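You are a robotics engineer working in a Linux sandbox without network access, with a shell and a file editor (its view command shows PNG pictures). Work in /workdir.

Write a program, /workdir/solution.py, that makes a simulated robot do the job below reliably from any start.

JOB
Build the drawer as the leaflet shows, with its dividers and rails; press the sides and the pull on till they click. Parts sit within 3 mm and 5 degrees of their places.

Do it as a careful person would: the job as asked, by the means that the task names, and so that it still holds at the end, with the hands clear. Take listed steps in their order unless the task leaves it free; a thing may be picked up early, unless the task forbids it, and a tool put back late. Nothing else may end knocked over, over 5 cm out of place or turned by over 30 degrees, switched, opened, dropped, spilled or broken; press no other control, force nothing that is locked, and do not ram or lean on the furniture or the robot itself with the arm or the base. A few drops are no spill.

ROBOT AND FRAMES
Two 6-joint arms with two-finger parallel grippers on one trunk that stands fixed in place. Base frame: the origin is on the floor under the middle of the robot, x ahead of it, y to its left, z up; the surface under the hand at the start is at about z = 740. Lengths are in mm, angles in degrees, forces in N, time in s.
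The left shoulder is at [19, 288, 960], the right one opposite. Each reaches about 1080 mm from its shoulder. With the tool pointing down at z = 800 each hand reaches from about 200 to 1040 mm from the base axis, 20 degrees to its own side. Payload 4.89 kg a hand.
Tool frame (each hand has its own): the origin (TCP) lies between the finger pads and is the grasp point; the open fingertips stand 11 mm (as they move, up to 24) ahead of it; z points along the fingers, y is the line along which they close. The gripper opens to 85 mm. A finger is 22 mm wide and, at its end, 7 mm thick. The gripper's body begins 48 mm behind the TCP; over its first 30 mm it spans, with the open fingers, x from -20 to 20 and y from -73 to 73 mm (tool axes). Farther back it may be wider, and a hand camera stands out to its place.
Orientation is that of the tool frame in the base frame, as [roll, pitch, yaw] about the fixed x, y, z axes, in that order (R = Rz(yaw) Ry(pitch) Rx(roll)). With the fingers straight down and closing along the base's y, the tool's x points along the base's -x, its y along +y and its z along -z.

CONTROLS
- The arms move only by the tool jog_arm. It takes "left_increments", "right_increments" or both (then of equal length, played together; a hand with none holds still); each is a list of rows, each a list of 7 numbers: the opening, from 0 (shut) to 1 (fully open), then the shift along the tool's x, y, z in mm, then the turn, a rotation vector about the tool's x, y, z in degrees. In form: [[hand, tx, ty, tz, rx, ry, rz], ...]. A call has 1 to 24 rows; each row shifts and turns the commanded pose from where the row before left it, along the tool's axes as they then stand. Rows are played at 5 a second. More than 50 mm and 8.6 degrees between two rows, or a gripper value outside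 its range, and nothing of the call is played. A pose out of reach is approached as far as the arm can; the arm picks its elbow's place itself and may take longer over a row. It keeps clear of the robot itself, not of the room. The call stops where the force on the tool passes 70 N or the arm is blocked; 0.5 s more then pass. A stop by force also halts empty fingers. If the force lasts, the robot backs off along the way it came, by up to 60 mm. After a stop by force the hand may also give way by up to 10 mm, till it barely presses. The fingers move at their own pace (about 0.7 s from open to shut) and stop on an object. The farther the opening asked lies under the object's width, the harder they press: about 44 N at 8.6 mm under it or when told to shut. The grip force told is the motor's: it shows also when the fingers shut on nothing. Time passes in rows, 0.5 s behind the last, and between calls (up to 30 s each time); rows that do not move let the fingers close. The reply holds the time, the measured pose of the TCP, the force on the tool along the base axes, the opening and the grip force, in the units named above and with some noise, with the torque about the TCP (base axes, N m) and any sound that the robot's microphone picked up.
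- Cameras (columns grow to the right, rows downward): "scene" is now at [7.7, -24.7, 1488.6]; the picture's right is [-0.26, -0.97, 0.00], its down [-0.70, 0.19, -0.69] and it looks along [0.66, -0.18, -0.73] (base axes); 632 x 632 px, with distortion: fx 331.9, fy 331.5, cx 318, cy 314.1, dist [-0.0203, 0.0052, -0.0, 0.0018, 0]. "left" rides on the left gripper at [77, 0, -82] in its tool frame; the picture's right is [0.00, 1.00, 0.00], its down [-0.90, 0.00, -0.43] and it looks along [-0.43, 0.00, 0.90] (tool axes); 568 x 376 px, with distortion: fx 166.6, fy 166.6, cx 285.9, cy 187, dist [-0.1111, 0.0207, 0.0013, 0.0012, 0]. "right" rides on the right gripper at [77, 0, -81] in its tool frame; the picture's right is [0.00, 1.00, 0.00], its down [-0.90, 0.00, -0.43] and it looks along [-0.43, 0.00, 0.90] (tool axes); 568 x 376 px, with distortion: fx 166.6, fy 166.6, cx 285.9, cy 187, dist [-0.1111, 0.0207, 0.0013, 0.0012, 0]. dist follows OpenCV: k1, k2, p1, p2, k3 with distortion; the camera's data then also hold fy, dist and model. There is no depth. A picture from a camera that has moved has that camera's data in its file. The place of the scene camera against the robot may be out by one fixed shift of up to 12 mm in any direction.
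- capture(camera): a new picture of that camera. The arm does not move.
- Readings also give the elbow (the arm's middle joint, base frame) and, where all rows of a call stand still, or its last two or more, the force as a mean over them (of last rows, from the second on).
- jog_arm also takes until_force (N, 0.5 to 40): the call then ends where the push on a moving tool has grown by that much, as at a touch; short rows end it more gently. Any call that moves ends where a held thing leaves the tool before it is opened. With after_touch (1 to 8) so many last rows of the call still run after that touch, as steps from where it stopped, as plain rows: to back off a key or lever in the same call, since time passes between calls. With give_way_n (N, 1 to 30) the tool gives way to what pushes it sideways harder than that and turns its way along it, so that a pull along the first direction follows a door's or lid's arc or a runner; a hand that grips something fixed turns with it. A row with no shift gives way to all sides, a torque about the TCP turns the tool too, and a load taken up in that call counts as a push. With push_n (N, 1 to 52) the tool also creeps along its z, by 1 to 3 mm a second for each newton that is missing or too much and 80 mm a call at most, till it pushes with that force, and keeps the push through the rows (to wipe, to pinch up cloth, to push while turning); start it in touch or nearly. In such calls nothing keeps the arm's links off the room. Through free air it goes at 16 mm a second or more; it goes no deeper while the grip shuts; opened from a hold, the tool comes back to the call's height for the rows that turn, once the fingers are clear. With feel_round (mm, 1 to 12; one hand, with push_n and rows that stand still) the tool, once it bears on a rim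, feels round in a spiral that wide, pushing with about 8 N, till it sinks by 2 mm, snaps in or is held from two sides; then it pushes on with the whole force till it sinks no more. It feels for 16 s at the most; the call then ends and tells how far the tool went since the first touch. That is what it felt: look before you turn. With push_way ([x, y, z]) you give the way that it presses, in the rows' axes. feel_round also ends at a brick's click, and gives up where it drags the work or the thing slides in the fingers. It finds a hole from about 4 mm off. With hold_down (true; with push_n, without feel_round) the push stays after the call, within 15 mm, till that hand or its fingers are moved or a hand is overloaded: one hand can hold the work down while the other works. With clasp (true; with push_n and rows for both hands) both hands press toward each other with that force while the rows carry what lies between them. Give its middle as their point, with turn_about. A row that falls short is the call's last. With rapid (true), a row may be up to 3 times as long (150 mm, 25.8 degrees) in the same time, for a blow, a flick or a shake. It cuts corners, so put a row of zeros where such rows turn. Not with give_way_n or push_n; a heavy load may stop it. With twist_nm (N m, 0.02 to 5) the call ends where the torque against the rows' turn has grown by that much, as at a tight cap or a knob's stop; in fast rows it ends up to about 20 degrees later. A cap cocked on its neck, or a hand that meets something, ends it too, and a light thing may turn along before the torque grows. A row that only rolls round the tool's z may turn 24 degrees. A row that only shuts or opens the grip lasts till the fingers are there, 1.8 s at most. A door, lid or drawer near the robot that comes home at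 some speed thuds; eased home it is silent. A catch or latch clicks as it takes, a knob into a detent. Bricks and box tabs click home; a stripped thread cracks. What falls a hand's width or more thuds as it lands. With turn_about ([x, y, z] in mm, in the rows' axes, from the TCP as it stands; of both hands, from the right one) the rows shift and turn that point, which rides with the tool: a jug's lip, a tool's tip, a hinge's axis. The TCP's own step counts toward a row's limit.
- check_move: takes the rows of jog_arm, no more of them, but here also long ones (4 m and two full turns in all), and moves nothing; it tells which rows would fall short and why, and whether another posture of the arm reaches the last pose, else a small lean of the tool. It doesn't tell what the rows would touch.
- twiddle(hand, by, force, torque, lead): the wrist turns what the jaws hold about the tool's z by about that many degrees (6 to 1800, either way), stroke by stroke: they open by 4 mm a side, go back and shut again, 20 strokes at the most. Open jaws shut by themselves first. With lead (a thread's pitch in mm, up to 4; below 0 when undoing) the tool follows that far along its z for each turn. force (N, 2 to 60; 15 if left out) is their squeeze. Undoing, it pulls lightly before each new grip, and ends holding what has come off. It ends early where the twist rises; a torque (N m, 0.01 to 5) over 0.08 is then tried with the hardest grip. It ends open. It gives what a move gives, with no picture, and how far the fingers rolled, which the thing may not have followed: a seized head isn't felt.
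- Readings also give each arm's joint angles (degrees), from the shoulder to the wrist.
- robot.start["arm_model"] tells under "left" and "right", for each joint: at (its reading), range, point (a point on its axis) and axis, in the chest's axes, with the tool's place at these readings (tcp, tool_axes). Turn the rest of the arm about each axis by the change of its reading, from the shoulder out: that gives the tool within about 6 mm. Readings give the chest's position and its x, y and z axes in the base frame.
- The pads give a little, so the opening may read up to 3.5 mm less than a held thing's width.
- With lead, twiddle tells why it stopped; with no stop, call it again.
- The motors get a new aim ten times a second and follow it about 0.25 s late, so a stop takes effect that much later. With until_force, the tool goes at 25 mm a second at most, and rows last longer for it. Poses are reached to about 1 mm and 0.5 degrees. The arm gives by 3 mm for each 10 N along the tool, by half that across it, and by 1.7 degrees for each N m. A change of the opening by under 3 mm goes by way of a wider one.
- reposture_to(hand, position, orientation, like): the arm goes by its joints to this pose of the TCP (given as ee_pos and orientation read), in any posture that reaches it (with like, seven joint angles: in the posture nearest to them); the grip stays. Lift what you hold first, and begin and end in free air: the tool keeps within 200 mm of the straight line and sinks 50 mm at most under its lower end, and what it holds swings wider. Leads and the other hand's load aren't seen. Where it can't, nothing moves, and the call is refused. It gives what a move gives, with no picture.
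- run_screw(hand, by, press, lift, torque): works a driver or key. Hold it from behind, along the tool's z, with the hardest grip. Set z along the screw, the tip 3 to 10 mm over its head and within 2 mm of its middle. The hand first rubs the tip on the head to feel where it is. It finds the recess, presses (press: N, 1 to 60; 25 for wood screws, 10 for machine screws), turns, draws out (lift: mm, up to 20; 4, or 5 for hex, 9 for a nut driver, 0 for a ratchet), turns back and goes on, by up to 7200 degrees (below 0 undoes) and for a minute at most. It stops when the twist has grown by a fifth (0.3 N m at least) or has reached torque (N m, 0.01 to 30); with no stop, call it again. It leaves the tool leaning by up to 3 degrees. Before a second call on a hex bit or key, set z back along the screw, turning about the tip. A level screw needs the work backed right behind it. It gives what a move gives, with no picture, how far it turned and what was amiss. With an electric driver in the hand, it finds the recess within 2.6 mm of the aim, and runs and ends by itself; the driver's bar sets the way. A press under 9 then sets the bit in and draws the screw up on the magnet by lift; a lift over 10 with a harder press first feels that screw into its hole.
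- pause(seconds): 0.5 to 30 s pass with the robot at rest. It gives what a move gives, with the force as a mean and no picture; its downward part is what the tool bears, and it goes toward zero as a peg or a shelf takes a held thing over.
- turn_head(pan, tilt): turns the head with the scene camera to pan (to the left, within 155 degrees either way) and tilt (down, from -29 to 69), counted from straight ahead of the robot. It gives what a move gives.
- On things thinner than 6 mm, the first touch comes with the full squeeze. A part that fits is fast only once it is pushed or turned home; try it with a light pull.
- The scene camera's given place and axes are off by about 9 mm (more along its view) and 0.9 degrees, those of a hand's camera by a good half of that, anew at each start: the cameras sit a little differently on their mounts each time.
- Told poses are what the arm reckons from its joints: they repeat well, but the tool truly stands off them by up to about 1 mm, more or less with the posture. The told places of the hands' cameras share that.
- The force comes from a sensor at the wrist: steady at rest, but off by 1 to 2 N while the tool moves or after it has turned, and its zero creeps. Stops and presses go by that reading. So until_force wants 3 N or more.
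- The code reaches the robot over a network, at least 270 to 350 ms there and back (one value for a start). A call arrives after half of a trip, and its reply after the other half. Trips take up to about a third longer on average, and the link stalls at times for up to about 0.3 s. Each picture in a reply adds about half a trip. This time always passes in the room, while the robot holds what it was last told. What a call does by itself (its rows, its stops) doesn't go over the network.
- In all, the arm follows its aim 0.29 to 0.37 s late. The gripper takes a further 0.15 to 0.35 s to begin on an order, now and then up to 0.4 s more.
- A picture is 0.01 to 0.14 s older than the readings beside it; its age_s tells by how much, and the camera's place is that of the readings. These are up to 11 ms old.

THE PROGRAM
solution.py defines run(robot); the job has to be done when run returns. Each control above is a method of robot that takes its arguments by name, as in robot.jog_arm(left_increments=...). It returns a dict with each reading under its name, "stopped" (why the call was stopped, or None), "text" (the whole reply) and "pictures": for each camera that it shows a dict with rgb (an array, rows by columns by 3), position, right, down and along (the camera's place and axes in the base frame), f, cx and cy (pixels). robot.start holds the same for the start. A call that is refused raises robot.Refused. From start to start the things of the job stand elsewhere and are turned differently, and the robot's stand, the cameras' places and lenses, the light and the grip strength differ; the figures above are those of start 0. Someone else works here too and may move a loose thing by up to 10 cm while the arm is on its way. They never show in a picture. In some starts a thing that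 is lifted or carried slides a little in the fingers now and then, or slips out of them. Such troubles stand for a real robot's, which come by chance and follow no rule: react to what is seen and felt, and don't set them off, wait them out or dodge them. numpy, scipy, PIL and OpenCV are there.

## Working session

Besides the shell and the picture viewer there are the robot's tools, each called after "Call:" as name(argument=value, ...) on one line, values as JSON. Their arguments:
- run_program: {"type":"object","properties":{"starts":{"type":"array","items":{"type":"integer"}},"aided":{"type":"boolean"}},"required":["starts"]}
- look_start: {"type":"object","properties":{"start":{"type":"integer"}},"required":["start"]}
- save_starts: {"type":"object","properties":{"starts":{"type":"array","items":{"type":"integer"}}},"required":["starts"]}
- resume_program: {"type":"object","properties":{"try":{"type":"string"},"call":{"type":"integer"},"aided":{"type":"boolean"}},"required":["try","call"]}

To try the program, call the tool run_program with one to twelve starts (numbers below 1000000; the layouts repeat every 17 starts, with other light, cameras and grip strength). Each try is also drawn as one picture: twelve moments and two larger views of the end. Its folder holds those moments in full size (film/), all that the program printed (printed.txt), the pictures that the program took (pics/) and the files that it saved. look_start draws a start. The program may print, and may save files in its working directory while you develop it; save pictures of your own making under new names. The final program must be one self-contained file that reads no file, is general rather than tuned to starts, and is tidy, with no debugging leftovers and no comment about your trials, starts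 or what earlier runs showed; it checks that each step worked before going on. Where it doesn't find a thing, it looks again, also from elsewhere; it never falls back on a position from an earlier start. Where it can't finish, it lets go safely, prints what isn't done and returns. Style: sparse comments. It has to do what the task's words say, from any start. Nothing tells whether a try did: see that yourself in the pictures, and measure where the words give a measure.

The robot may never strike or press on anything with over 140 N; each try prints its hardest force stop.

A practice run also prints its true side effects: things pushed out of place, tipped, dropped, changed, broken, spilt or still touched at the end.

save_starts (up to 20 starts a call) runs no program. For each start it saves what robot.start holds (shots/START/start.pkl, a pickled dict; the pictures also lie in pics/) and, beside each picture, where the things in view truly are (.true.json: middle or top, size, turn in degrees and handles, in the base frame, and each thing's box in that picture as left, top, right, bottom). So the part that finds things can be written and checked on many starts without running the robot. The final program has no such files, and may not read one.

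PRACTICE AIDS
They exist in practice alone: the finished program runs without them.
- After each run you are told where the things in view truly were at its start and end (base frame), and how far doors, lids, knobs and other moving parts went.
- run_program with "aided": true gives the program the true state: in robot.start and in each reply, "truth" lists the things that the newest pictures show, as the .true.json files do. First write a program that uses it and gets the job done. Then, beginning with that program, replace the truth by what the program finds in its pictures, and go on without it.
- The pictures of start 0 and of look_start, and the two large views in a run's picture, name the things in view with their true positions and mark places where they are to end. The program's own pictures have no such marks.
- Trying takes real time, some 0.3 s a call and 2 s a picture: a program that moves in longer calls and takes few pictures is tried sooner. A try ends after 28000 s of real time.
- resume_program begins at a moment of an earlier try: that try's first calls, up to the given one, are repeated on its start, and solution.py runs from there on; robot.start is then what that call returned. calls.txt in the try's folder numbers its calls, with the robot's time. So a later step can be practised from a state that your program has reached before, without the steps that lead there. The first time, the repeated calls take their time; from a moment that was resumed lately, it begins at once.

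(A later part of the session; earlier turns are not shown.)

```bash
cd /workdir; cat dev/src/15_parts.py dev/src/17_stray.py
```

```text
def slab(length, width, height):
    return -length / 2, length / 2, -width / 2, width / 2, -height, 0


def around(x, half_x, y, half_y, z0, z1):
    return x - half_x, x + half_x, y - half_y, y + half_y, z0, z1


def row(xs, y=0.0, z=0.0):
    return np.array([(x, y, z) for x in xs], float)


def side_shape(inward):
    grooves = ((112.7, 13.0), (32.8, 9.0), (-51.2, 9.0), (-112.2, 5.0))
    ribs = [around(x + s * (width + 3) / 2, 1.5, inward * 9.8, 2.8, -75, -0.3) for x, width in grooves for s in (1, -1)]
    return Shape([slab(250, 14, 75), *ribs], marks=[around(-87.6, 15.3, 0, 6, 0, 0)])


def front_shape():
    brackets = [box for s in (1, -1) for box in (
        (s * 105.5, s * 120.3, 21.0, 24.6, -119.3, -44), (s * 85, s * 105.5, 9, 10.7, -109.5, -44),
        (s * 105.5, s * 108.5, 9, 21.0, -109.5, -44), around(s * 100, 8.6, 13.8, 4.8, -37.3, -19.7))]
    return Shape([slab(300, 18, 134), *brackets], [around(x, 5.6, 13.8, 4.8, -34, -19.7) for x in (-100, 100)])


@dataclass(eq=False)
class Kind:
    """patches: points, each set with its colour against the bottom's grey (brightness, redness, blueness).
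    mark: how far from the middle the first edge across the top lies. slack: how far off centre it may be held."""
    name: str
    shape: Shape
    patches: list
    mark: float = 0.0
    slack: float = 0.0
    either_way: bool = False
    flat: bool = False

    @property
    def tops(self):
        return [TABLE + self.shape.size[2] + floor for floor in ((0,) if self.flat else (RACK_FLOOR, 0))]


RACK_FLOOR = 9.0
MIDDLE = row((-60, -25, 0, 25, 60))
STEEL, BLUE = (0.58, 0, 0.04), (0.62, -0.18, 0.13)
BENCH = Kind("table", Shape([slab(1200, 680, 25)]), [])
BOTTOM = Kind("bottom", Shape([slab(270, 250, 16), *(around(x, 2, y, 8, 0, 12) for x in (-128, 128) for y in (-88, 70))]),
              [], flat=True)
LABEL = np.concatenate([row(range(-30, 31, 10), y) for y in (-110, -104, -98)])
LEFT = Kind("left side", side_shape(-1), [(MIDDLE, STEEL), (row((-97, -78)), (0.38, 1.0, 0.05))], 60, 20)
RIGHT = Kind("right side", side_shape(1), [(MIDDLE, STEEL), (row((-97, -78)), (0.62, -0.31, 0.41))], 60, 20)
BACK = Kind("back", Shape([slab(241, 12, 100)], [around(x, 5.5, -3, 3, -14, 0) for x in (-100, 100)]),
            [(MIDDLE, (1.27, 0, 0))], 120.5, 40)
CROSS = Kind("cross divider", Shape([slab(241, 8, 60)], [around(x, 4.5, 0, 4, -30, 0) for x in (-40, 40)]),
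             [(MIDDLE, (0.81, 0.24, -0.37))], 120.5, 70, either_way=True)
LONG = Kind("long divider", Shape([slab(228, 8, 60)], [around(x, 4.5, 0, 4, -60, -30) for x in (-42, 42)]),
            [(MIDDLE, (1.05, 0.08, -0.17))], 114, 70, either_way=True)
FRONT = Kind("front", front_shape(), [(MIDDLE, (0.97, 0.07, -0.09))], 108, 20)
RAIL = Kind("rail", Shape([slab(237, 10, 18)]),
            [(MIDDLE, (0.73, 0, 0)), (MIDDLE + (0, 16, -18), BLUE), (MIDDLE + (0, -16, -18), BLUE)], 118.5, 50,
            either_way=True, flat=True)
PULL = Kind("pull", Shape([slab(120, 46, 19)]), [(row((-40, 0, 40)), (0.2, 0.05, 0))], 60, 0, flat=True)
HAND = Kind("hand", Shape([around(0, 45, 0, 45, -300, -80), around(0, 20, 0, 66, -88, -40), around(0, 19, 0, 42, -40, -15),
                           around(0, 12, 0, 26, -15, 24), around(83, 17, 0, 17, -114, -80)]), [])
PARTS = FRONT, BACK, LEFT, RIGHT, CROSS, LONG, PULL, RAIL
HALF_TURN = Pose.flat(0, 0, 0, 180)


@dataclass(eq=False)
class Step:
    """place: from the middle of the bottom's top, y toward the back. entries: heights above it where the part may catch."""
    kind: Kind
    place: Pose
    entries: tuple
    clicks: bool = False

    @property
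    def places(self):
        return [self.place, self.place * HALF_TURN] if self.kind.either_way else [self.place]


LEAFLET = [
    Step(LEFT, Pose.flat(-128, 0, 75, 90), (12,), True),
    Step(RIGHT, Pose.flat(128, 0, 75, 90), (12,), True),
    Step(BACK, Pose.flat(0, 112.7, 100, 0), (75,)),
    Step(CROSS, Pose.flat(0, 32.8, 60, 0), (75,)),
    Step(CROSS, Pose.flat(0, -51.2, 60, 0), (75,)),
    Step(LONG, Pose.flat(-40, -9.2, 60, 90), (100, 60, 30)),
    Step(LONG, Pose.flat(40, -9.2, 60, 90), (100, 60, 30)),
    Step(FRONT, Pose.flat(0, -135, 119.3, 0), (89, 73)),
    Step(RAIL, Pose.flat(-100, -6.5, 104, 90), (33, 14)),
    Step(RAIL, Pose.flat(100, -6.5, 104, 90), (33, 14)),
    Step(PULL, Pose.flat(0, -146.2, 121.8, 0), (16.5,), True),
]


class Thing(Frame):
    def __init__(self, kind, local, parent=None, freedom=None):
        super().__init__(local, parent)
        self.kind, self.shape, self.lost = kind, kind.shape, False
        self.freedom = freedom or (UPRIGHT if kind.flat else STANDING)


def uppermost(thing):
    return max((0, 90, 180, 270), key=lambda roll: (thing.pose.R @ turn((roll, 0, 0)))[2, 2])


def likeness(views, thing, others, grey, patches=None):
    """How well the thing's colours suit its kind, from 0 to 1."""
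    scores = []
    for points, (bright, red, blue) in patches or thing.kind.patches:
        seen = np.concatenate([view.colours(thing.seen(view)(points), [thing, *others]) for view in views])
        if not len(seen):
            scores.append(0.5)
            continue
        colour = np.median(seen, 0) + 4
        r, g, b = np.log(colour / grey)
        light = g - np.log(bright)
        hue, wanted = np.array([r - g, b - g]), np.array([red, blue])
        wanted = wanted * np.clip(hue @ wanted / (wanted @ wanted + 0.02), 1, 1.8)
        miss = np.linalg.norm(hue - wanted) / (0.09 + 0.18 * np.linalg.norm(wanted) + 2.5 / colour[1])
        scores.append(np.exp(-0.5 * (miss ** 2 + max(light / 0.5, -light / 1.4) ** 2)))
    return min(scores)


def greenness(views, pose):
    """How green the spot is where a bottom at this pose would bear its label."""
    values = [0.0]
    for view in views:
        label, plain = view.colours(pose(LABEL)), view.colours(pose(MIDDLE))
        if len(label) and len(plain):
            r, g, b = np.log((label + 10) / (np.median(plain, 0) + 10)).T
            values.append(np.percentile(np.minimum(g - r, g - b), 70))
    return np.percentile(values, 70) if len(views) > 1 else values[-1]


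def misfit(shape, one, two):
    """How far the ends of a shape's box lie apart at two poses."""
    ends = np.concatenate([row((-0.5, 0.5), 0, z) for z in (0, -0.5)]) * shape.size
    return np.linalg.norm(one(ends) - two(ends), axis=1).max()


def overlap(thing, others, margin=1.0):
    """Tells whether the thing's footprint runs into another's."""
    for a, b in [pair for other in others for pair in ((thing, other), (other, thing))]:
        points = (b.pose.inv() * a.pose)(a.shape.points)
        if (np.abs(points[:, :2]) < b.shape.size[:2] / 2 - margin).all(1).any():
            return True
    return False


def refit(thing, views, others, shifts=(0, 6, -6, 12, -12)):
    """Fits a loose thing anew, starting from these shifts across it."""
    before, fits = thing.local, []
    for shift in shifts:
        thing.local = before.shifted(shift * np.cross(UP, before.R[:, 0]))
        fit(views, [thing], {thing: thing.freedom}, others, reaches=(4, 2.5, 1.5, 1))
        fits.append((support(views, thing, others) - 0.004 * abs(shift), thing.local))
    thing.local = max(fits, key=lambda pair: pair[0])[1]


def match(kind, pose, views, known, grey):
    """A thing of this kind fitted near the pose, whichever way round suits, and how well it suits."""
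    ways = [Thing(kind, pose * Pose.flat(0, 0, 0, yaw)) for yaw in ((0,) if kind.either_way else (0, 180))]
    ways = [thing for thing in ways if not overlap(thing, known) and likeness(views, thing, known, grey) > 0.15]
    for thing in ways:
        fit(views, [thing], {thing: thing.freedom}, known, reaches=(2.0, 1.2))
    if not ways:
        return 0.0, None
    thing = max(ways, key=lambda thing: (agreement(views, thing, known) - 0.3).sum())
    return support(views, thing, known) * likeness(views, thing, known, grey) ** 0.3, thing


def find(kind, count, views, area, half, known, grey):
    """The upright things of this kind that the views show in the area, apart from the known ones."""
    rivals = [other for other in without(PARTS, kind) if other.tops == kind.tops]
    found = [match(kind, pose, views, known, grey)
             for z in kind.tops for pose in outlines(views, area, half, z, kind.shape.size, 6 + 2 * count)]
    things = []
    for score, thing in sorted(found, key=lambda pair: -pair[0]):
        if score > 0.33 and len(things) < count and not overlap(thing, things):
            if all(match(rival, thing.pose, views, known, grey)[0] < score for rival in rivals):
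                things.append(thing)
    return things


def strokes(view, things):
    """The straight edges in a picture that none of the things accounts for, each as the rays to its two ends."""
    grey = np.clip((view.log.mean(2) - 3.2) * 104, 0, 255).astype("u1")
    ends = cv2.createLineSegmentDetector(scale=1.0, quant=1.2).detect(grey)[0].reshape(-1, 2, 2).astype(float)
    ends = ends[(np.linalg.norm(ends[:, 1] - ends[:, 0], axis=1) > 12) & view.shows(ends.mean(1))]
    known = np.zeros(grey.shape, "u1")
    for thing in things:
        for u, v in view.outline(thing, things)[1].round().astype(int):
            cv2.circle(known, (u, v), 2, 1, -1)
    ends = ends[sample(known, np.linspace(ends[:, 0], ends[:, 1], 12), cv2.INTER_NEAREST).mean(0) < 0.7]
    lens = np.array([[view.focus[0], 0, view.centre[0]], [0, view.focus[1], view.centre[1]], [0, 0, 1]])
    flat = cv2.undistortPointsIter(ends.reshape(-1, 1, 2), lens, np.array(view.dist), None, None, (cv2.TERM_CRITERIA_COUNT, 30, 0))
    return unit(np.insert(flat.reshape(-1, 2, 2), 2, 1.0, axis=2)) @ view.pose.R.T


def traced_in(view, points, tangents):
    """How clearly the view shows an edge running along each tangent (-1 to 1), and where it can tell."""
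    uv = view.project(points)
    t = unit(view.project(points + tangents) - uv + 1e-9)
    grain, shown = sample(view.grain, uv), view.shows(uv)
    return shown * (grain[..., 0] * (t[..., 1] ** 2 - t[..., 0] ** 2) - 2 * grain[..., 1] * t[..., 0] * t[..., 1]), shown


def lines(views, things, area, half, count):
    """The clearest straight edges above an area of the table, each as its middle and its direction."""
    found, rays = [], [strokes(view, things) for view in views]
    for (one, a), (two, b) in itertools.combinations(zip(views, rays), 2):
        base = two.pose.p - one.pose.p
        planes = [unit(np.cross(r[:, 0], r[:, 1])) for r in (a, b)]
        i, j = np.nonzero(np.abs(planes[0] @ planes[1].T) < 0.985)
        first, second, a, b = planes[0][i], planes[1][j], a[i], b[j]
        way = unit(np.cross(first, second))
        depth_a = (second @ base)[:, None] / (a * second[:, None]).sum(2)
        depth_b = -(first @ base)[:, None] / (b * first[:, None]).sum(2)
        a, b = one.pose.p + a * depth_a[..., None], two.pose.p + b * depth_b[..., None]
        spans = np.sort([(ends * way[:, None]).sum(2) for ends in (a, b)])
        low, high = spans[..., 0].max(0), spans[..., 1].min(0)
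        middle = a[:, 0] + way * ((low + high) / 2 - (a[:, 0] * way).sum(1))[:, None]
        keep = (np.minimum(depth_a, depth_b).min(1) > 80) & (high - low > 20) & (np.abs(way[:, 2]) < 0.6)
        keep &= within(area.inv()(middle), np.reshape(around(0, half[0], 0, half[1], -4, 200), (1, 3, 2)))
        found.append(np.stack([middle, way], 1)[keep])
    found = np.concatenate(found)
    points = found[:, :1] + found[:, 1:] * np.linspace(-50, 50, 11)[:, None]
    scores = sum(traced_in(view, points, found[:, 1:])[0] for view in views).mean(1)
    best = []
    while len(best) < count and scores.max(initial=0) > 0:
        middle, way = found[scores.argmax()]
        best.append((middle, way))
        gap = found[:, 0] - middle
        scores[(np.linalg.norm(np.cross(gap, way), axis=1) < 4) & (np.abs(gap @ way) < 120) & (np.abs(found[:, 1] @ way) > 0.997)] = 0
    return best


def screen(views, size, middles, axes):
    """A quick rating of many poses of a plain box: edges along its outline and none across its broad face."""
    box = Shape([slab(*size)])
    local, tangents, faces = box.points[::5] - box.middle, box.tangents[::5], box.faces[::5]
    face = np.array([(x, 0, z) for x in np.linspace(-0.4, 0.4, 6) for z in (-0.25, 0.0, 0.25)]) * size
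    place = lambda vectors: np.einsum("nij,mj->nmi", axes, vectors, optimize=True)
    points, ways, inside = place(local) + middles[:, None], place(tangents), place(face) + middles[:, None]
    total = weight = across = 0.0
    for view in views:
        eye = np.einsum("nij,ni->nj", axes, view.pose.p - middles)[:, None] - local
        facing = ((eye[:, :, None] * faces).sum(3) < 0).any(2)
        clear, shown = traced_in(view, points, ways)
        total, weight = total + (clear * facing).sum(1), weight + (shown * facing).sum(1)
        across = across + np.linalg.norm(sample(view.grain, view.project(inside)), axis=2).mean(1) / len(views)
    return total / (weight + 20) - 0.3 * across * (size[2] > 30)


def boxes_on(views, size, edges, count):
    """Likely poses of a box with one of its long edges on one of these lines, best first."""
    middles, axes = [], []
    rolls = np.array([turn((roll, 0, 0)) for roll in range(0, 360, 8)])
    for (middle, way), side in itertools.product(edges, (0.5, -0.5)):
        across = unit(np.cross(UP, way))
        axes.append(np.stack([way, across, np.cross(way, across)], 1) @ rolls)
        middles.append(middle + axes[-1] @ (0, side * size[1], -size[2] / 2))
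    middles, axes = np.concatenate(middles), np.concatenate(axes)
    keep = middles[:, 2] - np.abs(axes[:, 2, 1:]) @ size[1:] / 2 > TABLE - 6
    for shifts, kept in (((-0.3, 0, 0.3), 300), (np.arange(-0.24, 0.25, 0.02), count)):
        middles, axes = middles[keep], axes[keep]
        scores = np.array([screen(views, size, middles + axes[..., 0] * shift * size[0], axes) for shift in shifts])
        middles = middles + axes[..., 0] * np.array(shifts)[scores.argmax(0), None] * size[0]
        keep = np.argsort(-scores.max(0))[:300]
    poses = []
    for pose in (Pose(middles[k], axes[k]) for k in keep):
        if len(poses) < count and not any(np.linalg.norm(pose.p - other.p) < 7 for other in poses):
            poses.append(pose)
    return [pose * Pose((0, 0, size[2] / 2)) for pose in poses]


def skin(size):
    """Points just off the long faces of a box."""
    across = [(s * 0.52, z) for s in (1, -1) for z in (-0.3, 0, 0.3)] + [(0, 0.52), (0, -0.52)]
    across = across if size[2] > size[1] else [pair[::-1] for pair in across]
    return np.array([(x, y, z - 0.5) for x in np.linspace(-0.42, 0.42, 9) for y, z in across]) * size


def stray(kind, views, area, half, known, grey, guesses=()):
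    """The thing of this kind that the views show in the area, however it lies. The first guess is its last pose."""
    size, found = kind.shape.size, []
    poses = [*guesses, *boxes_on(views, size, lines(views, known, area, half, 100), 24)]
    poses += [pose for z in kind.tops for pose in outlines(views, area, half, z, size, 4)]
    box, body = Shape([slab(*size)]), [(skin(size), kind.patches[0][1])]

    def rating(thing):
        points = thing.pose(box.points)
        inside = max(within(other.pose.inv()(points), other.shape.boxes[:1], 1).mean() for other in known)
        drift = np.linalg.norm((thing.pose.p - guesses[0].p)[:2]) if guesses else 0
        possible = points[:, 2].min() > TABLE - 4 and inside < 0.2
        return possible * support(views, thing, known) * likeness(views, thing, known, grey, body) ** 0.3 - drift / 3000

    for pose in poses:
        thing = Thing(kind, pose)
        thing.shape = box
        if likeness(views, thing, known, grey, body) > 0.05:
            fit(views, [thing], {thing: ANYHOW}, known, (3, 2, 1.2))
            found.append((rating(thing), thing.local))
    middle, best = Pose(box.middle), []
    for score, pose in sorted(found, key=lambda pair: -pair[0])[:3]:
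        ways = [Thing(kind, pose * middle * Pose(R=turn(half_turn)) * middle.inv(), freedom=ANYHOW)
                for half_turn in np.eye(4, 3) * 180]
        for thing in ways:
            fit(views, [thing], {thing: ANYHOW}, known, (2, 1.2))
        best.append(max(ways, key=lambda thing: (agreement(views, thing, known) - 0.3).sum() + 8 * thing.pose.R[2, 2]
                        + (20 * np.sign(thing.pose.R[:, 0] @ guesses[0].R[:, 0]) if guesses else 0)))
    thing = max(best, key=rating, default=None)
    return thing if thing and rating(thing) > 0.35 else None


def settled(thing, views, known):
    """The same thing lying level on the table, with the same face up."""
    face = uppermost(thing)
    top, _, height = thing.shape.face(face)
    level = Pose.flat(*thing.pose(thing.shape.middle)[:2], TABLE + height, thing.pose.yaw)
    thing = Thing(thing.kind, level * top.inv(), freedom=LYING if face % 180 else None)
    fit(views, [thing], {thing: thing.freedom}, known, (2, 1.2))
    return thing


def seek(kind, views, area, half, known, grey, guesses=()):
    """The likeliest thing of this kind in the area, or None; resting level goes before leaning."""
    options = [(0.06, thing) for thing in find(kind, 1, views, area, half, known, grey)]
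    thing = stray(kind, views, area, half, known, grey, guesses)
    if thing:
        options += [(0.0, thing), (0.04, settled(thing, views, known))]
    return max(options, key=lambda pair: pair[0] + support(views, pair[1], known), default=(0, None))[1]
```

```bash
cd /workdir; cat dev/src/20_arm.py dev/src/30_plan.py
```

```text
def backed(by):
    return Pose((0, 0, -by))


def aimed(p, yaw, lean=(0, 0)):
    """A tool pose pointing down, turned by yaw, its tip swung toward lean (degrees along x and y)."""
    return Pose(p, turn((lean[1], -lean[0], 0)) @ turn((0, 0, yaw)) @ DOWN)


def yaw_and_lean(pose):
    z = pose.R[:, 2]
    side = np.hypot(z[0], z[1])
    lean = z[:2] * np.degrees(np.arctan2(side, -z[2])) / max(side, 1e-9)
    return Pose(R=turn((-lean[1], lean[0], 0)) @ pose.R @ DOWN).yaw, lean


class Arm:
    def __init__(self, robot, side, sounds):
        self.robot, self.side = robot, side
        start = robot.start
        model = start["arm_model"][side]
        point = np.array(model["point"]) + start["chest position"]
        hinge = np.array(model["axis"][1])
        in_plane = lambda v: np.linalg.norm(v - hinge * (v @ hinge))
        self.base = point[0]
        self.stretch = in_plane(point[3] - point[1]) + in_plane(point[4] - point[3])
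        self.offset = (point[6] - point[0]) @ hinge
        self.wrist = np.hypot(*(point[6] - point[5])[:2])
        self.hand = point[5][2] - model["tcp"][2] - start["chest position"][2]
        self.opening, self.sounds = 1.0, sounds
        self.bench = self.partner = self.hold = self.reply = self.dropped = None
        self.read(start)
        self.mount = self.pose.inv() * told_pose(start["pictures"][side])
        self.camera = Frame(self.mount, Frame.LOOKING)
        self.aim = self.pose

    def read(self, reply):
        get = lambda name: reply[f"{self.side}_{name}"]
        self.pose = Pose(get("ee_pos"), Rotation.from_euler("xyz", get("orientation"), degrees=True).as_matrix())
        self.force, self.gap = np.array(get("force"), float), get("finger_gap")

    def call(self, name, **arguments):
        try:
            self.reply = getattr(self.robot, name)(**arguments)
        except self.robot.Refused as refusal:
            raise Trouble(f"{name} was refused: {refusal}")
        self.sounds.update(re.findall(r"\b(snap|pop)\b", self.reply["text"]))
        for arm in (self, self.partner):
            if f"{arm.side}_ee_pos" in self.reply:
                arm.read(self.reply)
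        self.dropped = "left the tool" in (self.reply.get("stopped") or "")
        for arm in (self, self.partner):
            if arm.hold and (self.dropped or arm.gap < arm.hold.width / 2):
                self.aim, thing = self.pose, arm.unload()
                thing.lost = True
                raise Trouble(f"the {thing.kind.name} slipped out of the fingers")

    def unload(self):
        thing, self.hold = self.hold.thing, None
        thing.local, thing.parent, thing.freedom = self.pose * thing.local, None, ANYHOW
        return thing

    def posture(self, pose):
        """Reach to spare (mm), bearing of the arm's plane, roll of the last joint and the forearm's end."""
        z = pose.R[:, 2]
        w = pose.p - self.hand * z - self.base
        bearing = np.arctan2(w[1], w[0]) - np.arcsin(np.clip(self.offset / np.hypot(w[0], w[1]), -1, 1))
        hinge = np.array([-np.sin(bearing), np.cos(bearing), 0.0])
        out = unit(np.cross(z, hinge))
        forearm = w - self.offset * hinge - self.wrist * out
        roll = np.degrees(np.arctan2(-out @ pose.R[:, 1], -out @ pose.R[:, 0]))
        return self.stretch - np.linalg.norm(forearm), np.degrees(bearing), roll, self.base + forearm

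    def room(self, pose):
        """How far the arm stays from the wall at the table's right end."""
        if self.bench is None:
            return np.inf
        points = np.array([self.posture(pose)[3], pose((0, 0, -self.hand)), pose((0, 0, -70)), pose(self.mount.p)])
        return (self.bench.pose.inv()(points)[:, 0] - (70, 60, 75, 35)).min() + BENCH.shape.size[0] / 2 + 20

    def shadow(self, pose):
        """Points along the arm as seen from above."""
        joints = np.array([self.base, self.posture(pose)[3], pose((0, 0, -self.hand)), pose.p, pose(self.mount.p)])[:, :2]
        return np.concatenate([np.linspace(a, b, 12) for a, b in zip(joints, joints[1:])])

    def strain(self, pose):
        """Grows as the pose nears the end of the reach, the wrist's stop or the wall; infinite beyond them."""
        spare, _, roll, _ = self.posture(pose)
        room = self.room(pose)
        if spare < 8 or abs(roll) > 172 or room < 0 or np.hypot(*(pose.p - self.base)[:2]) < 280:
            return np.inf
        return 10 / spare + 2 / (173 - abs(roll)) + 10 / (room + 3)

    def drawn_in(self, pose, spare=20.0, room=25.0):
        """The pose shifted as little as it takes to be within reach and off the wall."""
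        for _ in range(12):
            short, tight = spare - self.posture(pose)[0], room - self.room(pose)
            if short > 0:
                pose = pose.shifted(unit((self.base - pose.p) * [1, 1, 0]) * (short + 0.5))
            elif tight > 0:
                pose = pose.shifted(self.bench.pose.R[:, 0] * (tight + 0.5))
        return pose

    def leaned(self, pose, spare=8.0):
        """The pose leaned as little as it takes to be within reach."""
        axis = np.cross(unit((pose.p - self.base) * [1, 1, 0]), UP)
        for _ in range(50):
            if self.posture(pose)[0] >= spare:
                break
            pose = Pose(pose.p, turn(axis) @ pose.R)
        return pose

    def unwound(self, pose):
        yaw, lean = yaw_and_lean(pose)
        _, bearing, roll, _ = self.posture(pose)
        return np.r_[pose.p, bearing + roll + wrap(yaw - bearing - roll), lean @ turn((0, 0, yaw))[:2, :2]]

    def route(self, goals, step):
        """Poses from here through the goals, turning the way the wrist's stops allow."""
        poses, here = [], self.aim
        for goal in goals:
            a, b = self.unwound(here), self.unwound(goal)
            angle = abs(b[3] - a[3]) + np.linalg.norm(b[4:] - a[4:])
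            n = int(max(1, np.ceil(np.linalg.norm(b[:3] - a[:3]) / step), np.ceil(angle / 7.5)))
            for k in range(1, n):
                v = a + (b - a) * k / n
                poses.append(self.drawn_in(aimed(v[:3], v[3], turn((0, 0, v[3]))[:2, :2] @ v[4:]), 4.0, -5.0))
            poses.append(goal)
            here = goal
        return poses

    def play(self, poses, **options):
        """Plays the poses as rows; tells whether the arm got through them unstopped."""
        rows, here = [], self.aim
        for pose in poses:
            n = int(np.ceil(max(np.linalg.norm(pose.p - here.p) / 48, np.linalg.norm(turn_of(here.R.T @ pose.R)) / 8.4, 1)))
            between = [here.toward(pose, k / n) for k in range(1, n)]
            for there in between + [pose]:
                step = here.inv() * there
                rows.append(([float(v) for v in (self.opening, *step.p, *turn_of(step.R))], there))
                here = there
        for i in range(0, len(rows), 24):
            batch = rows[i:i + 24]
            self.call("jog_arm", **{f"{self.side}_increments": [r for r, _ in batch]}, **options)
            if self.reply["stopped"] or "out of reach" in self.reply["text"]:
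                self.aim = self.pose
                return False
            self.aim = batch[-1][1]
        return True

    def go(self, *goals, step=40.0):
        for _ in range(3):
            done = self.play(self.route(goals, step) + [goals[-1]])
            self.aim = self.pose
            if self.dropped:
                continue
            if self.reply["stopped"]:
                raise Trouble(f"the {self.side} arm was stopped: {self.reply['stopped']}")
            if done and np.linalg.norm(self.pose.p - goals[-1].p) < 5:
                return
            goals = goals[-1:]
        raise Trouble(f"the {self.side} arm does not get to {goals[-1].p.round()}")

    def travel(self, goal, height):
        """Up to the height if need be, across, and down to the goal."""
        ends = [self.leaned(pose.raised(height - pose.p[2])) if pose.p[2] < height - 2 else None for pose in (self.aim, goal)]
        self.go(*[pose for pose in ends if pose], goal)

    def feel(self, goal, force, step=4.0):
        """Moves straight to the goal unless the hand meets this force; tells whether it got there."""
        here = self.aim
        n = int(np.ceil(np.linalg.norm(goal.p - here.p) / step)) or 1
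        return self.play([here.toward(goal, k / n) for k in range(1, n + 1)], until_force=force)

    def stir(self, top, depth, radius, force):
        """Sinks from the top pose in small circles, so that an edge finds its slot; wider ones twist a little too."""
        angles = np.arange(int(depth / 0.22)) * np.pi / 4
        poses = [Pose(top.p + (radius * np.cos(a), radius * np.sin(a), -depth * a / angles[-1]),
                      turn((0, 0, 0.8 * (radius - STIRS[0]) * np.sin(0.62 * a))) @ top.R) for a in angles]
        return self.play(poses + [top.raised(-depth - k) for k in (0, 1.2, 2.4)], until_force=force)

    def grip(self, gap, rows=5):
        self.opening = float(np.clip(gap / 85.0, 0, 1))
        self.play([self.aim] * rows)

    def close_on(self, hold):
        """Shuts the fingers; opens them again and says so if they find nothing of the part's width."""
        self.grip(0, 7)
        if abs(self.gap - hold.width + 1) > 3.5:
            self.grip(hold.gap)
            return False
        return True

    def load(self, hold, pose):
        self.hold, thing = hold, hold.thing
        thing.local, thing.parent = clamped(thing.kind, self.pose.inv() * pose), Frame.HOLDING

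    def park(self):
        self.travel(aimed((self.base[0] + 310, self.base[1], TABLE + 330), 0), TABLE + 260)

    def look(self):
        self.call("capture", camera=self.side)
        view = View(self.reply["pictures"][self.side], self)
        self.aim = self.pose = view.tool
        return view

    def look_from(self, eye, yaw, lean=(0, 0)):
        for _ in range(3):
            pose = aimed((0, 0, 0), yaw, lean)
            pose = pose.shifted(eye - pose(self.mount.p))
            _, y, z = self.bench.pose.inv()(pose.p)
            over_leaflet = max(-y - 50 - 0.65 * z, 0) * (z < 300)
            pose = self.drawn_in(pose.shifted(self.bench.pose.R[:, 1] * over_leaflet))
            roll = self.posture(pose)[2]
            yaw -= roll - np.clip(roll, -160, 160)
        self.travel(pose, TABLE + 190)
        return self.look()


@functools.cache
def gripper_points(gap):
    """Points filling the hand, its fingers and its camera, in the tool's frame."""
    boxes = [around(83, 17, 0, 17, -114, -80), around(0, 42, 0, 42, -100, -80), around(0, 20, 0, 24, -80, -48)]
    tip = min(57.15 * np.sqrt(1 - (gap / 114.3 - 0.087) ** 2) - 32.1, 24)
    levels = -88, -66, -22, -15, tip - 12, tip
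    widths = 68, max(66, gap / 2 + 31), gap / 2 + 30, gap / 2 + 13, gap / 2 + 13, gap / 2 + 8
    for z, side in itertools.product({*levels, *np.arange(-84, tip, 4)}, (1, -1)):
        half_x = 11 if z > -15 else 19
        boxes.append((-half_x, half_x, side * gap / 2, side * np.interp(z, levels, widths), z, z))
    spots = lambda a, b: np.linspace(a, b, int(np.ceil(abs(b - a) / 8)) + 1)
    grids = [np.meshgrid(*[spots(*ends) for ends in np.reshape(box, (3, 2))]) for box in boxes]
    return np.concatenate([np.stack(grid, -1).reshape(-1, 3) for grid in grids])


def touches(tool, gap, things, margin=3.0):
    points = tool(gripper_points(gap))
    return points[:, 2].min() < TABLE + 1 or any(
        within(thing.pose.inv()(points), thing.shape.boxes, margin).any() for thing in things)


def clamped(kind, pose):
    """A part's pose in the tool's frame as the shut pads leave it: centred and, unless it is squat, flat against them."""
    size, across = kind.shape.size, 1 + np.argmax(np.abs(pose.R[1, 1:]))
    x, y = unit(pose.R[:, 0] * [1, 0, 1]), np.array([0.0, np.sign(pose.R[1, across]), 0.0])
    if size[across] > size[3 - across]:
        y = unit(pose.R[:, across] - x * (x @ pose.R[:, across]))
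    R = np.stack([x, y, np.cross(x, y)] if across == 1 else [x, np.cross(y, x), y], 1)
    return Pose(pose(kind.shape.middle) * [1, 0, 1] - R @ kind.shape.middle, R)


@dataclass(eq=False)
class Hold:
    """grip: the tool in the part's frame. place: where the part goes, in the drawer or, to be handed over, in the room."""
    arm: Arm
    thing: Thing
    grip: Pose
    place: Pose
    gap: float
    origin: Pose = None

    @property
    def width(self):
        return self.thing.shape.size[1 + np.argmax(np.abs(self.grip.R[1:, 1]))]


def grips(kind, mount, slack, face=0, pitch_step=8):
    """Ways to take a part from this face as (cost, the tool in the part's frame, opening), the handiest first."""
    top, width, height = kind.shape.face(face)
    flat = kind.flat or face
    rolls = [roll for roll in (0, 8, -8, 16, -16) if roll == 0 or flat and width * abs(roll) < 40 * height]
    result = []
    for way, offset, pitch, roll, (depth, play, tight) in itertools.product(
            (0, 180), np.arange(-slack, slack + 1, 10), range(-32, 33, pitch_step), rolls,
            ((20, 20, 0.0), (14, 16, 1.0), (9, 13, 2.5))):
        gap = min(width + play, 85)
        grip = Pose((offset, 0, -depth), turn((roll, 0, 0)) @ turn((0, pitch, 0)) @ turn((0, 0, way)) @ DOWN) * backed(12)
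        if flat:
            lowest = min(grip(gripper_points(opening))[:, 2].min() for opening in (width, gap))
            grip = grip.raised(min(height / 4, 3) - height - lowest)
        x, _, z = grip.inv()((kind.mark * (1 if way else -1), 0, 0)) - mount.p
        blind = np.degrees(np.arctan2(x, z)) > 20
        cost = 2.0 * abs(offset) / (slack + 1) + 0.12 * abs(pitch) + 0.4 * abs(roll) + 3 * blind + tight
        result.append((cost, top * grip, gap))
    for cost, grip, gap in sorted(result, key=lambda way: way[0]) if width < 78 else ():
        shut = clamped(kind, grip.inv()).inv()(gripper_points(width + 3))
        if not (within(shut, kind.shape.boxes[:1]).any() or within(shut, kind.shape.boxes[1:], 3).any()):
            yield cost, grip, gap


def direct(step, things, arms, drawer, others):
    """The handiest hold by which one arm can both take an upright thing and set it in its place."""
    kind, best = step.kind, (np.inf, [])
    things = [thing for thing in things if uppermost(thing) == 0]
    for cost, grip, gap in grips(kind, arms[0].mount, kind.slack):
        if cost >= best[0]:
            break
        held = clamped(kind, grip.inv()).inv()
        for arm, thing, place in itertools.product(arms, things, step.places):
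            take, put = thing.pose * grip, drawer.pose * place * held
            total = cost + sum(arm.strain(pose) for pose in (take, take.raised(50), put, put.raised(step.entries[0] + 30)))
            if total < best[0]:
                total += 0.003 * abs(arm.unwound(take)[3] - arm.unwound(put)[3])
                if total < best[0] and not any(touches(tool, gap, without(others, thing)) for tool in (take, put)):
                    best = total, [Hold(arm, thing, grip, place, gap)]
    return best[1]


def meeting(holds, spot):
    """The part's pose at which both hands can hold it, each leaning in from its own side, or None."""
    left, right = sorted(holds, key=lambda hold: hold.arm.side)
    for one, two in (holds, holds[::-1]):
        if within((one.grip.inv() * two.grip)(gripper_points(two.gap)), HAND.shape.boxes, 5).any():
            return None
    y = unit(left.grip((0, 0, -200)) - right.grip((0, 0, -200)))
    x = unit(np.cross(left.grip.R[:, 2] + right.grip.R[:, 2], y) + 1e-9)
    between = Pose((left.grip.p + right.grip.p) / 2, np.stack([x, y, np.cross(x, y)], 1))
    for yaw in (0, 20, -20):
        pose = Pose.flat(*spot, yaw) * between.inv()
        tools = [(hold.arm, pose * hold.grip * backed(by)) for hold in holds for by in (0, 110)]
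        if all(arm.strain(tool) < 1 and tool.R[2, 2] < -0.5 for arm, tool in tools):
            return pose
    return None


def relay(step, things, arms, drawer, others, spot):
    """The handiest two holds by which one arm takes a thing and the other, handed it, sets it in its place."""
    kind, pairs = step.kind, []

    def ways(arm, thing, pose, place, rise, *choice):
        for cost, grip, gap in grips(kind, arm.mount, *choice, pitch_step=16):
            tool = pose * grip
            cost += arm.strain(tool) + arm.strain(tool.raised(rise))
            if cost < 12 and not touches(tool, gap, without(others, thing)):
                yield cost, Hold(arm, thing, grip, place, gap), grip.p, grip((0, 0, -200))

    for arm, thing in itertools.product(arms, things):
        firsts = list(ways(arm, thing, thing.pose, None, 50, kind.slack or 40, uppermost(thing)))
        seconds = [way for place in step.places if firsts
                   for way in ways(arm.partner, thing, drawer.pose * place, place, step.entries[0] + 30, kind.slack)]
        if seconds:
            apart = [cdist([way[k] for way in firsts], [way[k] for way in seconds]) for k in (2, 3)]
            pairs += [(firsts[i][0] + 2 * seconds[j][0], firsts[i][1], seconds[j][1])
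                      for i, j in np.argwhere((apart[0] > 45) & (apart[1] > 190))]
    for _, *holds in sorted(pairs, key=lambda pair: pair[0])[:5000]:
        holds[0].place = meeting(holds, spot)
        if holds[0].place:
            return holds
    return []


def lookout(arm, worker, tool, part, others):
    """Where the idle hand best stands to see the face of a part that the worker's tool holds at this pose."""
    target, busy, best = part((0, 0, -30)), worker.shadow(tool), (np.inf, None)
    for bearing, way, (far, high, lean) in itertools.product(
            range(0, 360, 10), (90, -90), ((270, 190, 15), (320, 220, 15), (380, 230, 22))):
        out = turn((0, 0, bearing))[:, 0]
        pose = aimed((0, 0, 0), bearing + way, -lean * out[:2])
        pose = pose.shifted(target + far * out + high * UP - pose(arm.mount.p))
        apart = np.linalg.norm(arm.shadow(pose)[:, None] - busy, axis=2).min()
        cost = arm.strain(pose) + far / 100 + 4 * (out @ part.R[:, 0]) ** 4 + 60 / max(apart - 170, 1e-3)
        if cost < best[0] and not touches(pose, 85, others, 30):
            best = cost, pose
    if not best[1]:
        raise Trouble(f"the {arm.side} hand finds no place to look on from")
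    return best[1]
```

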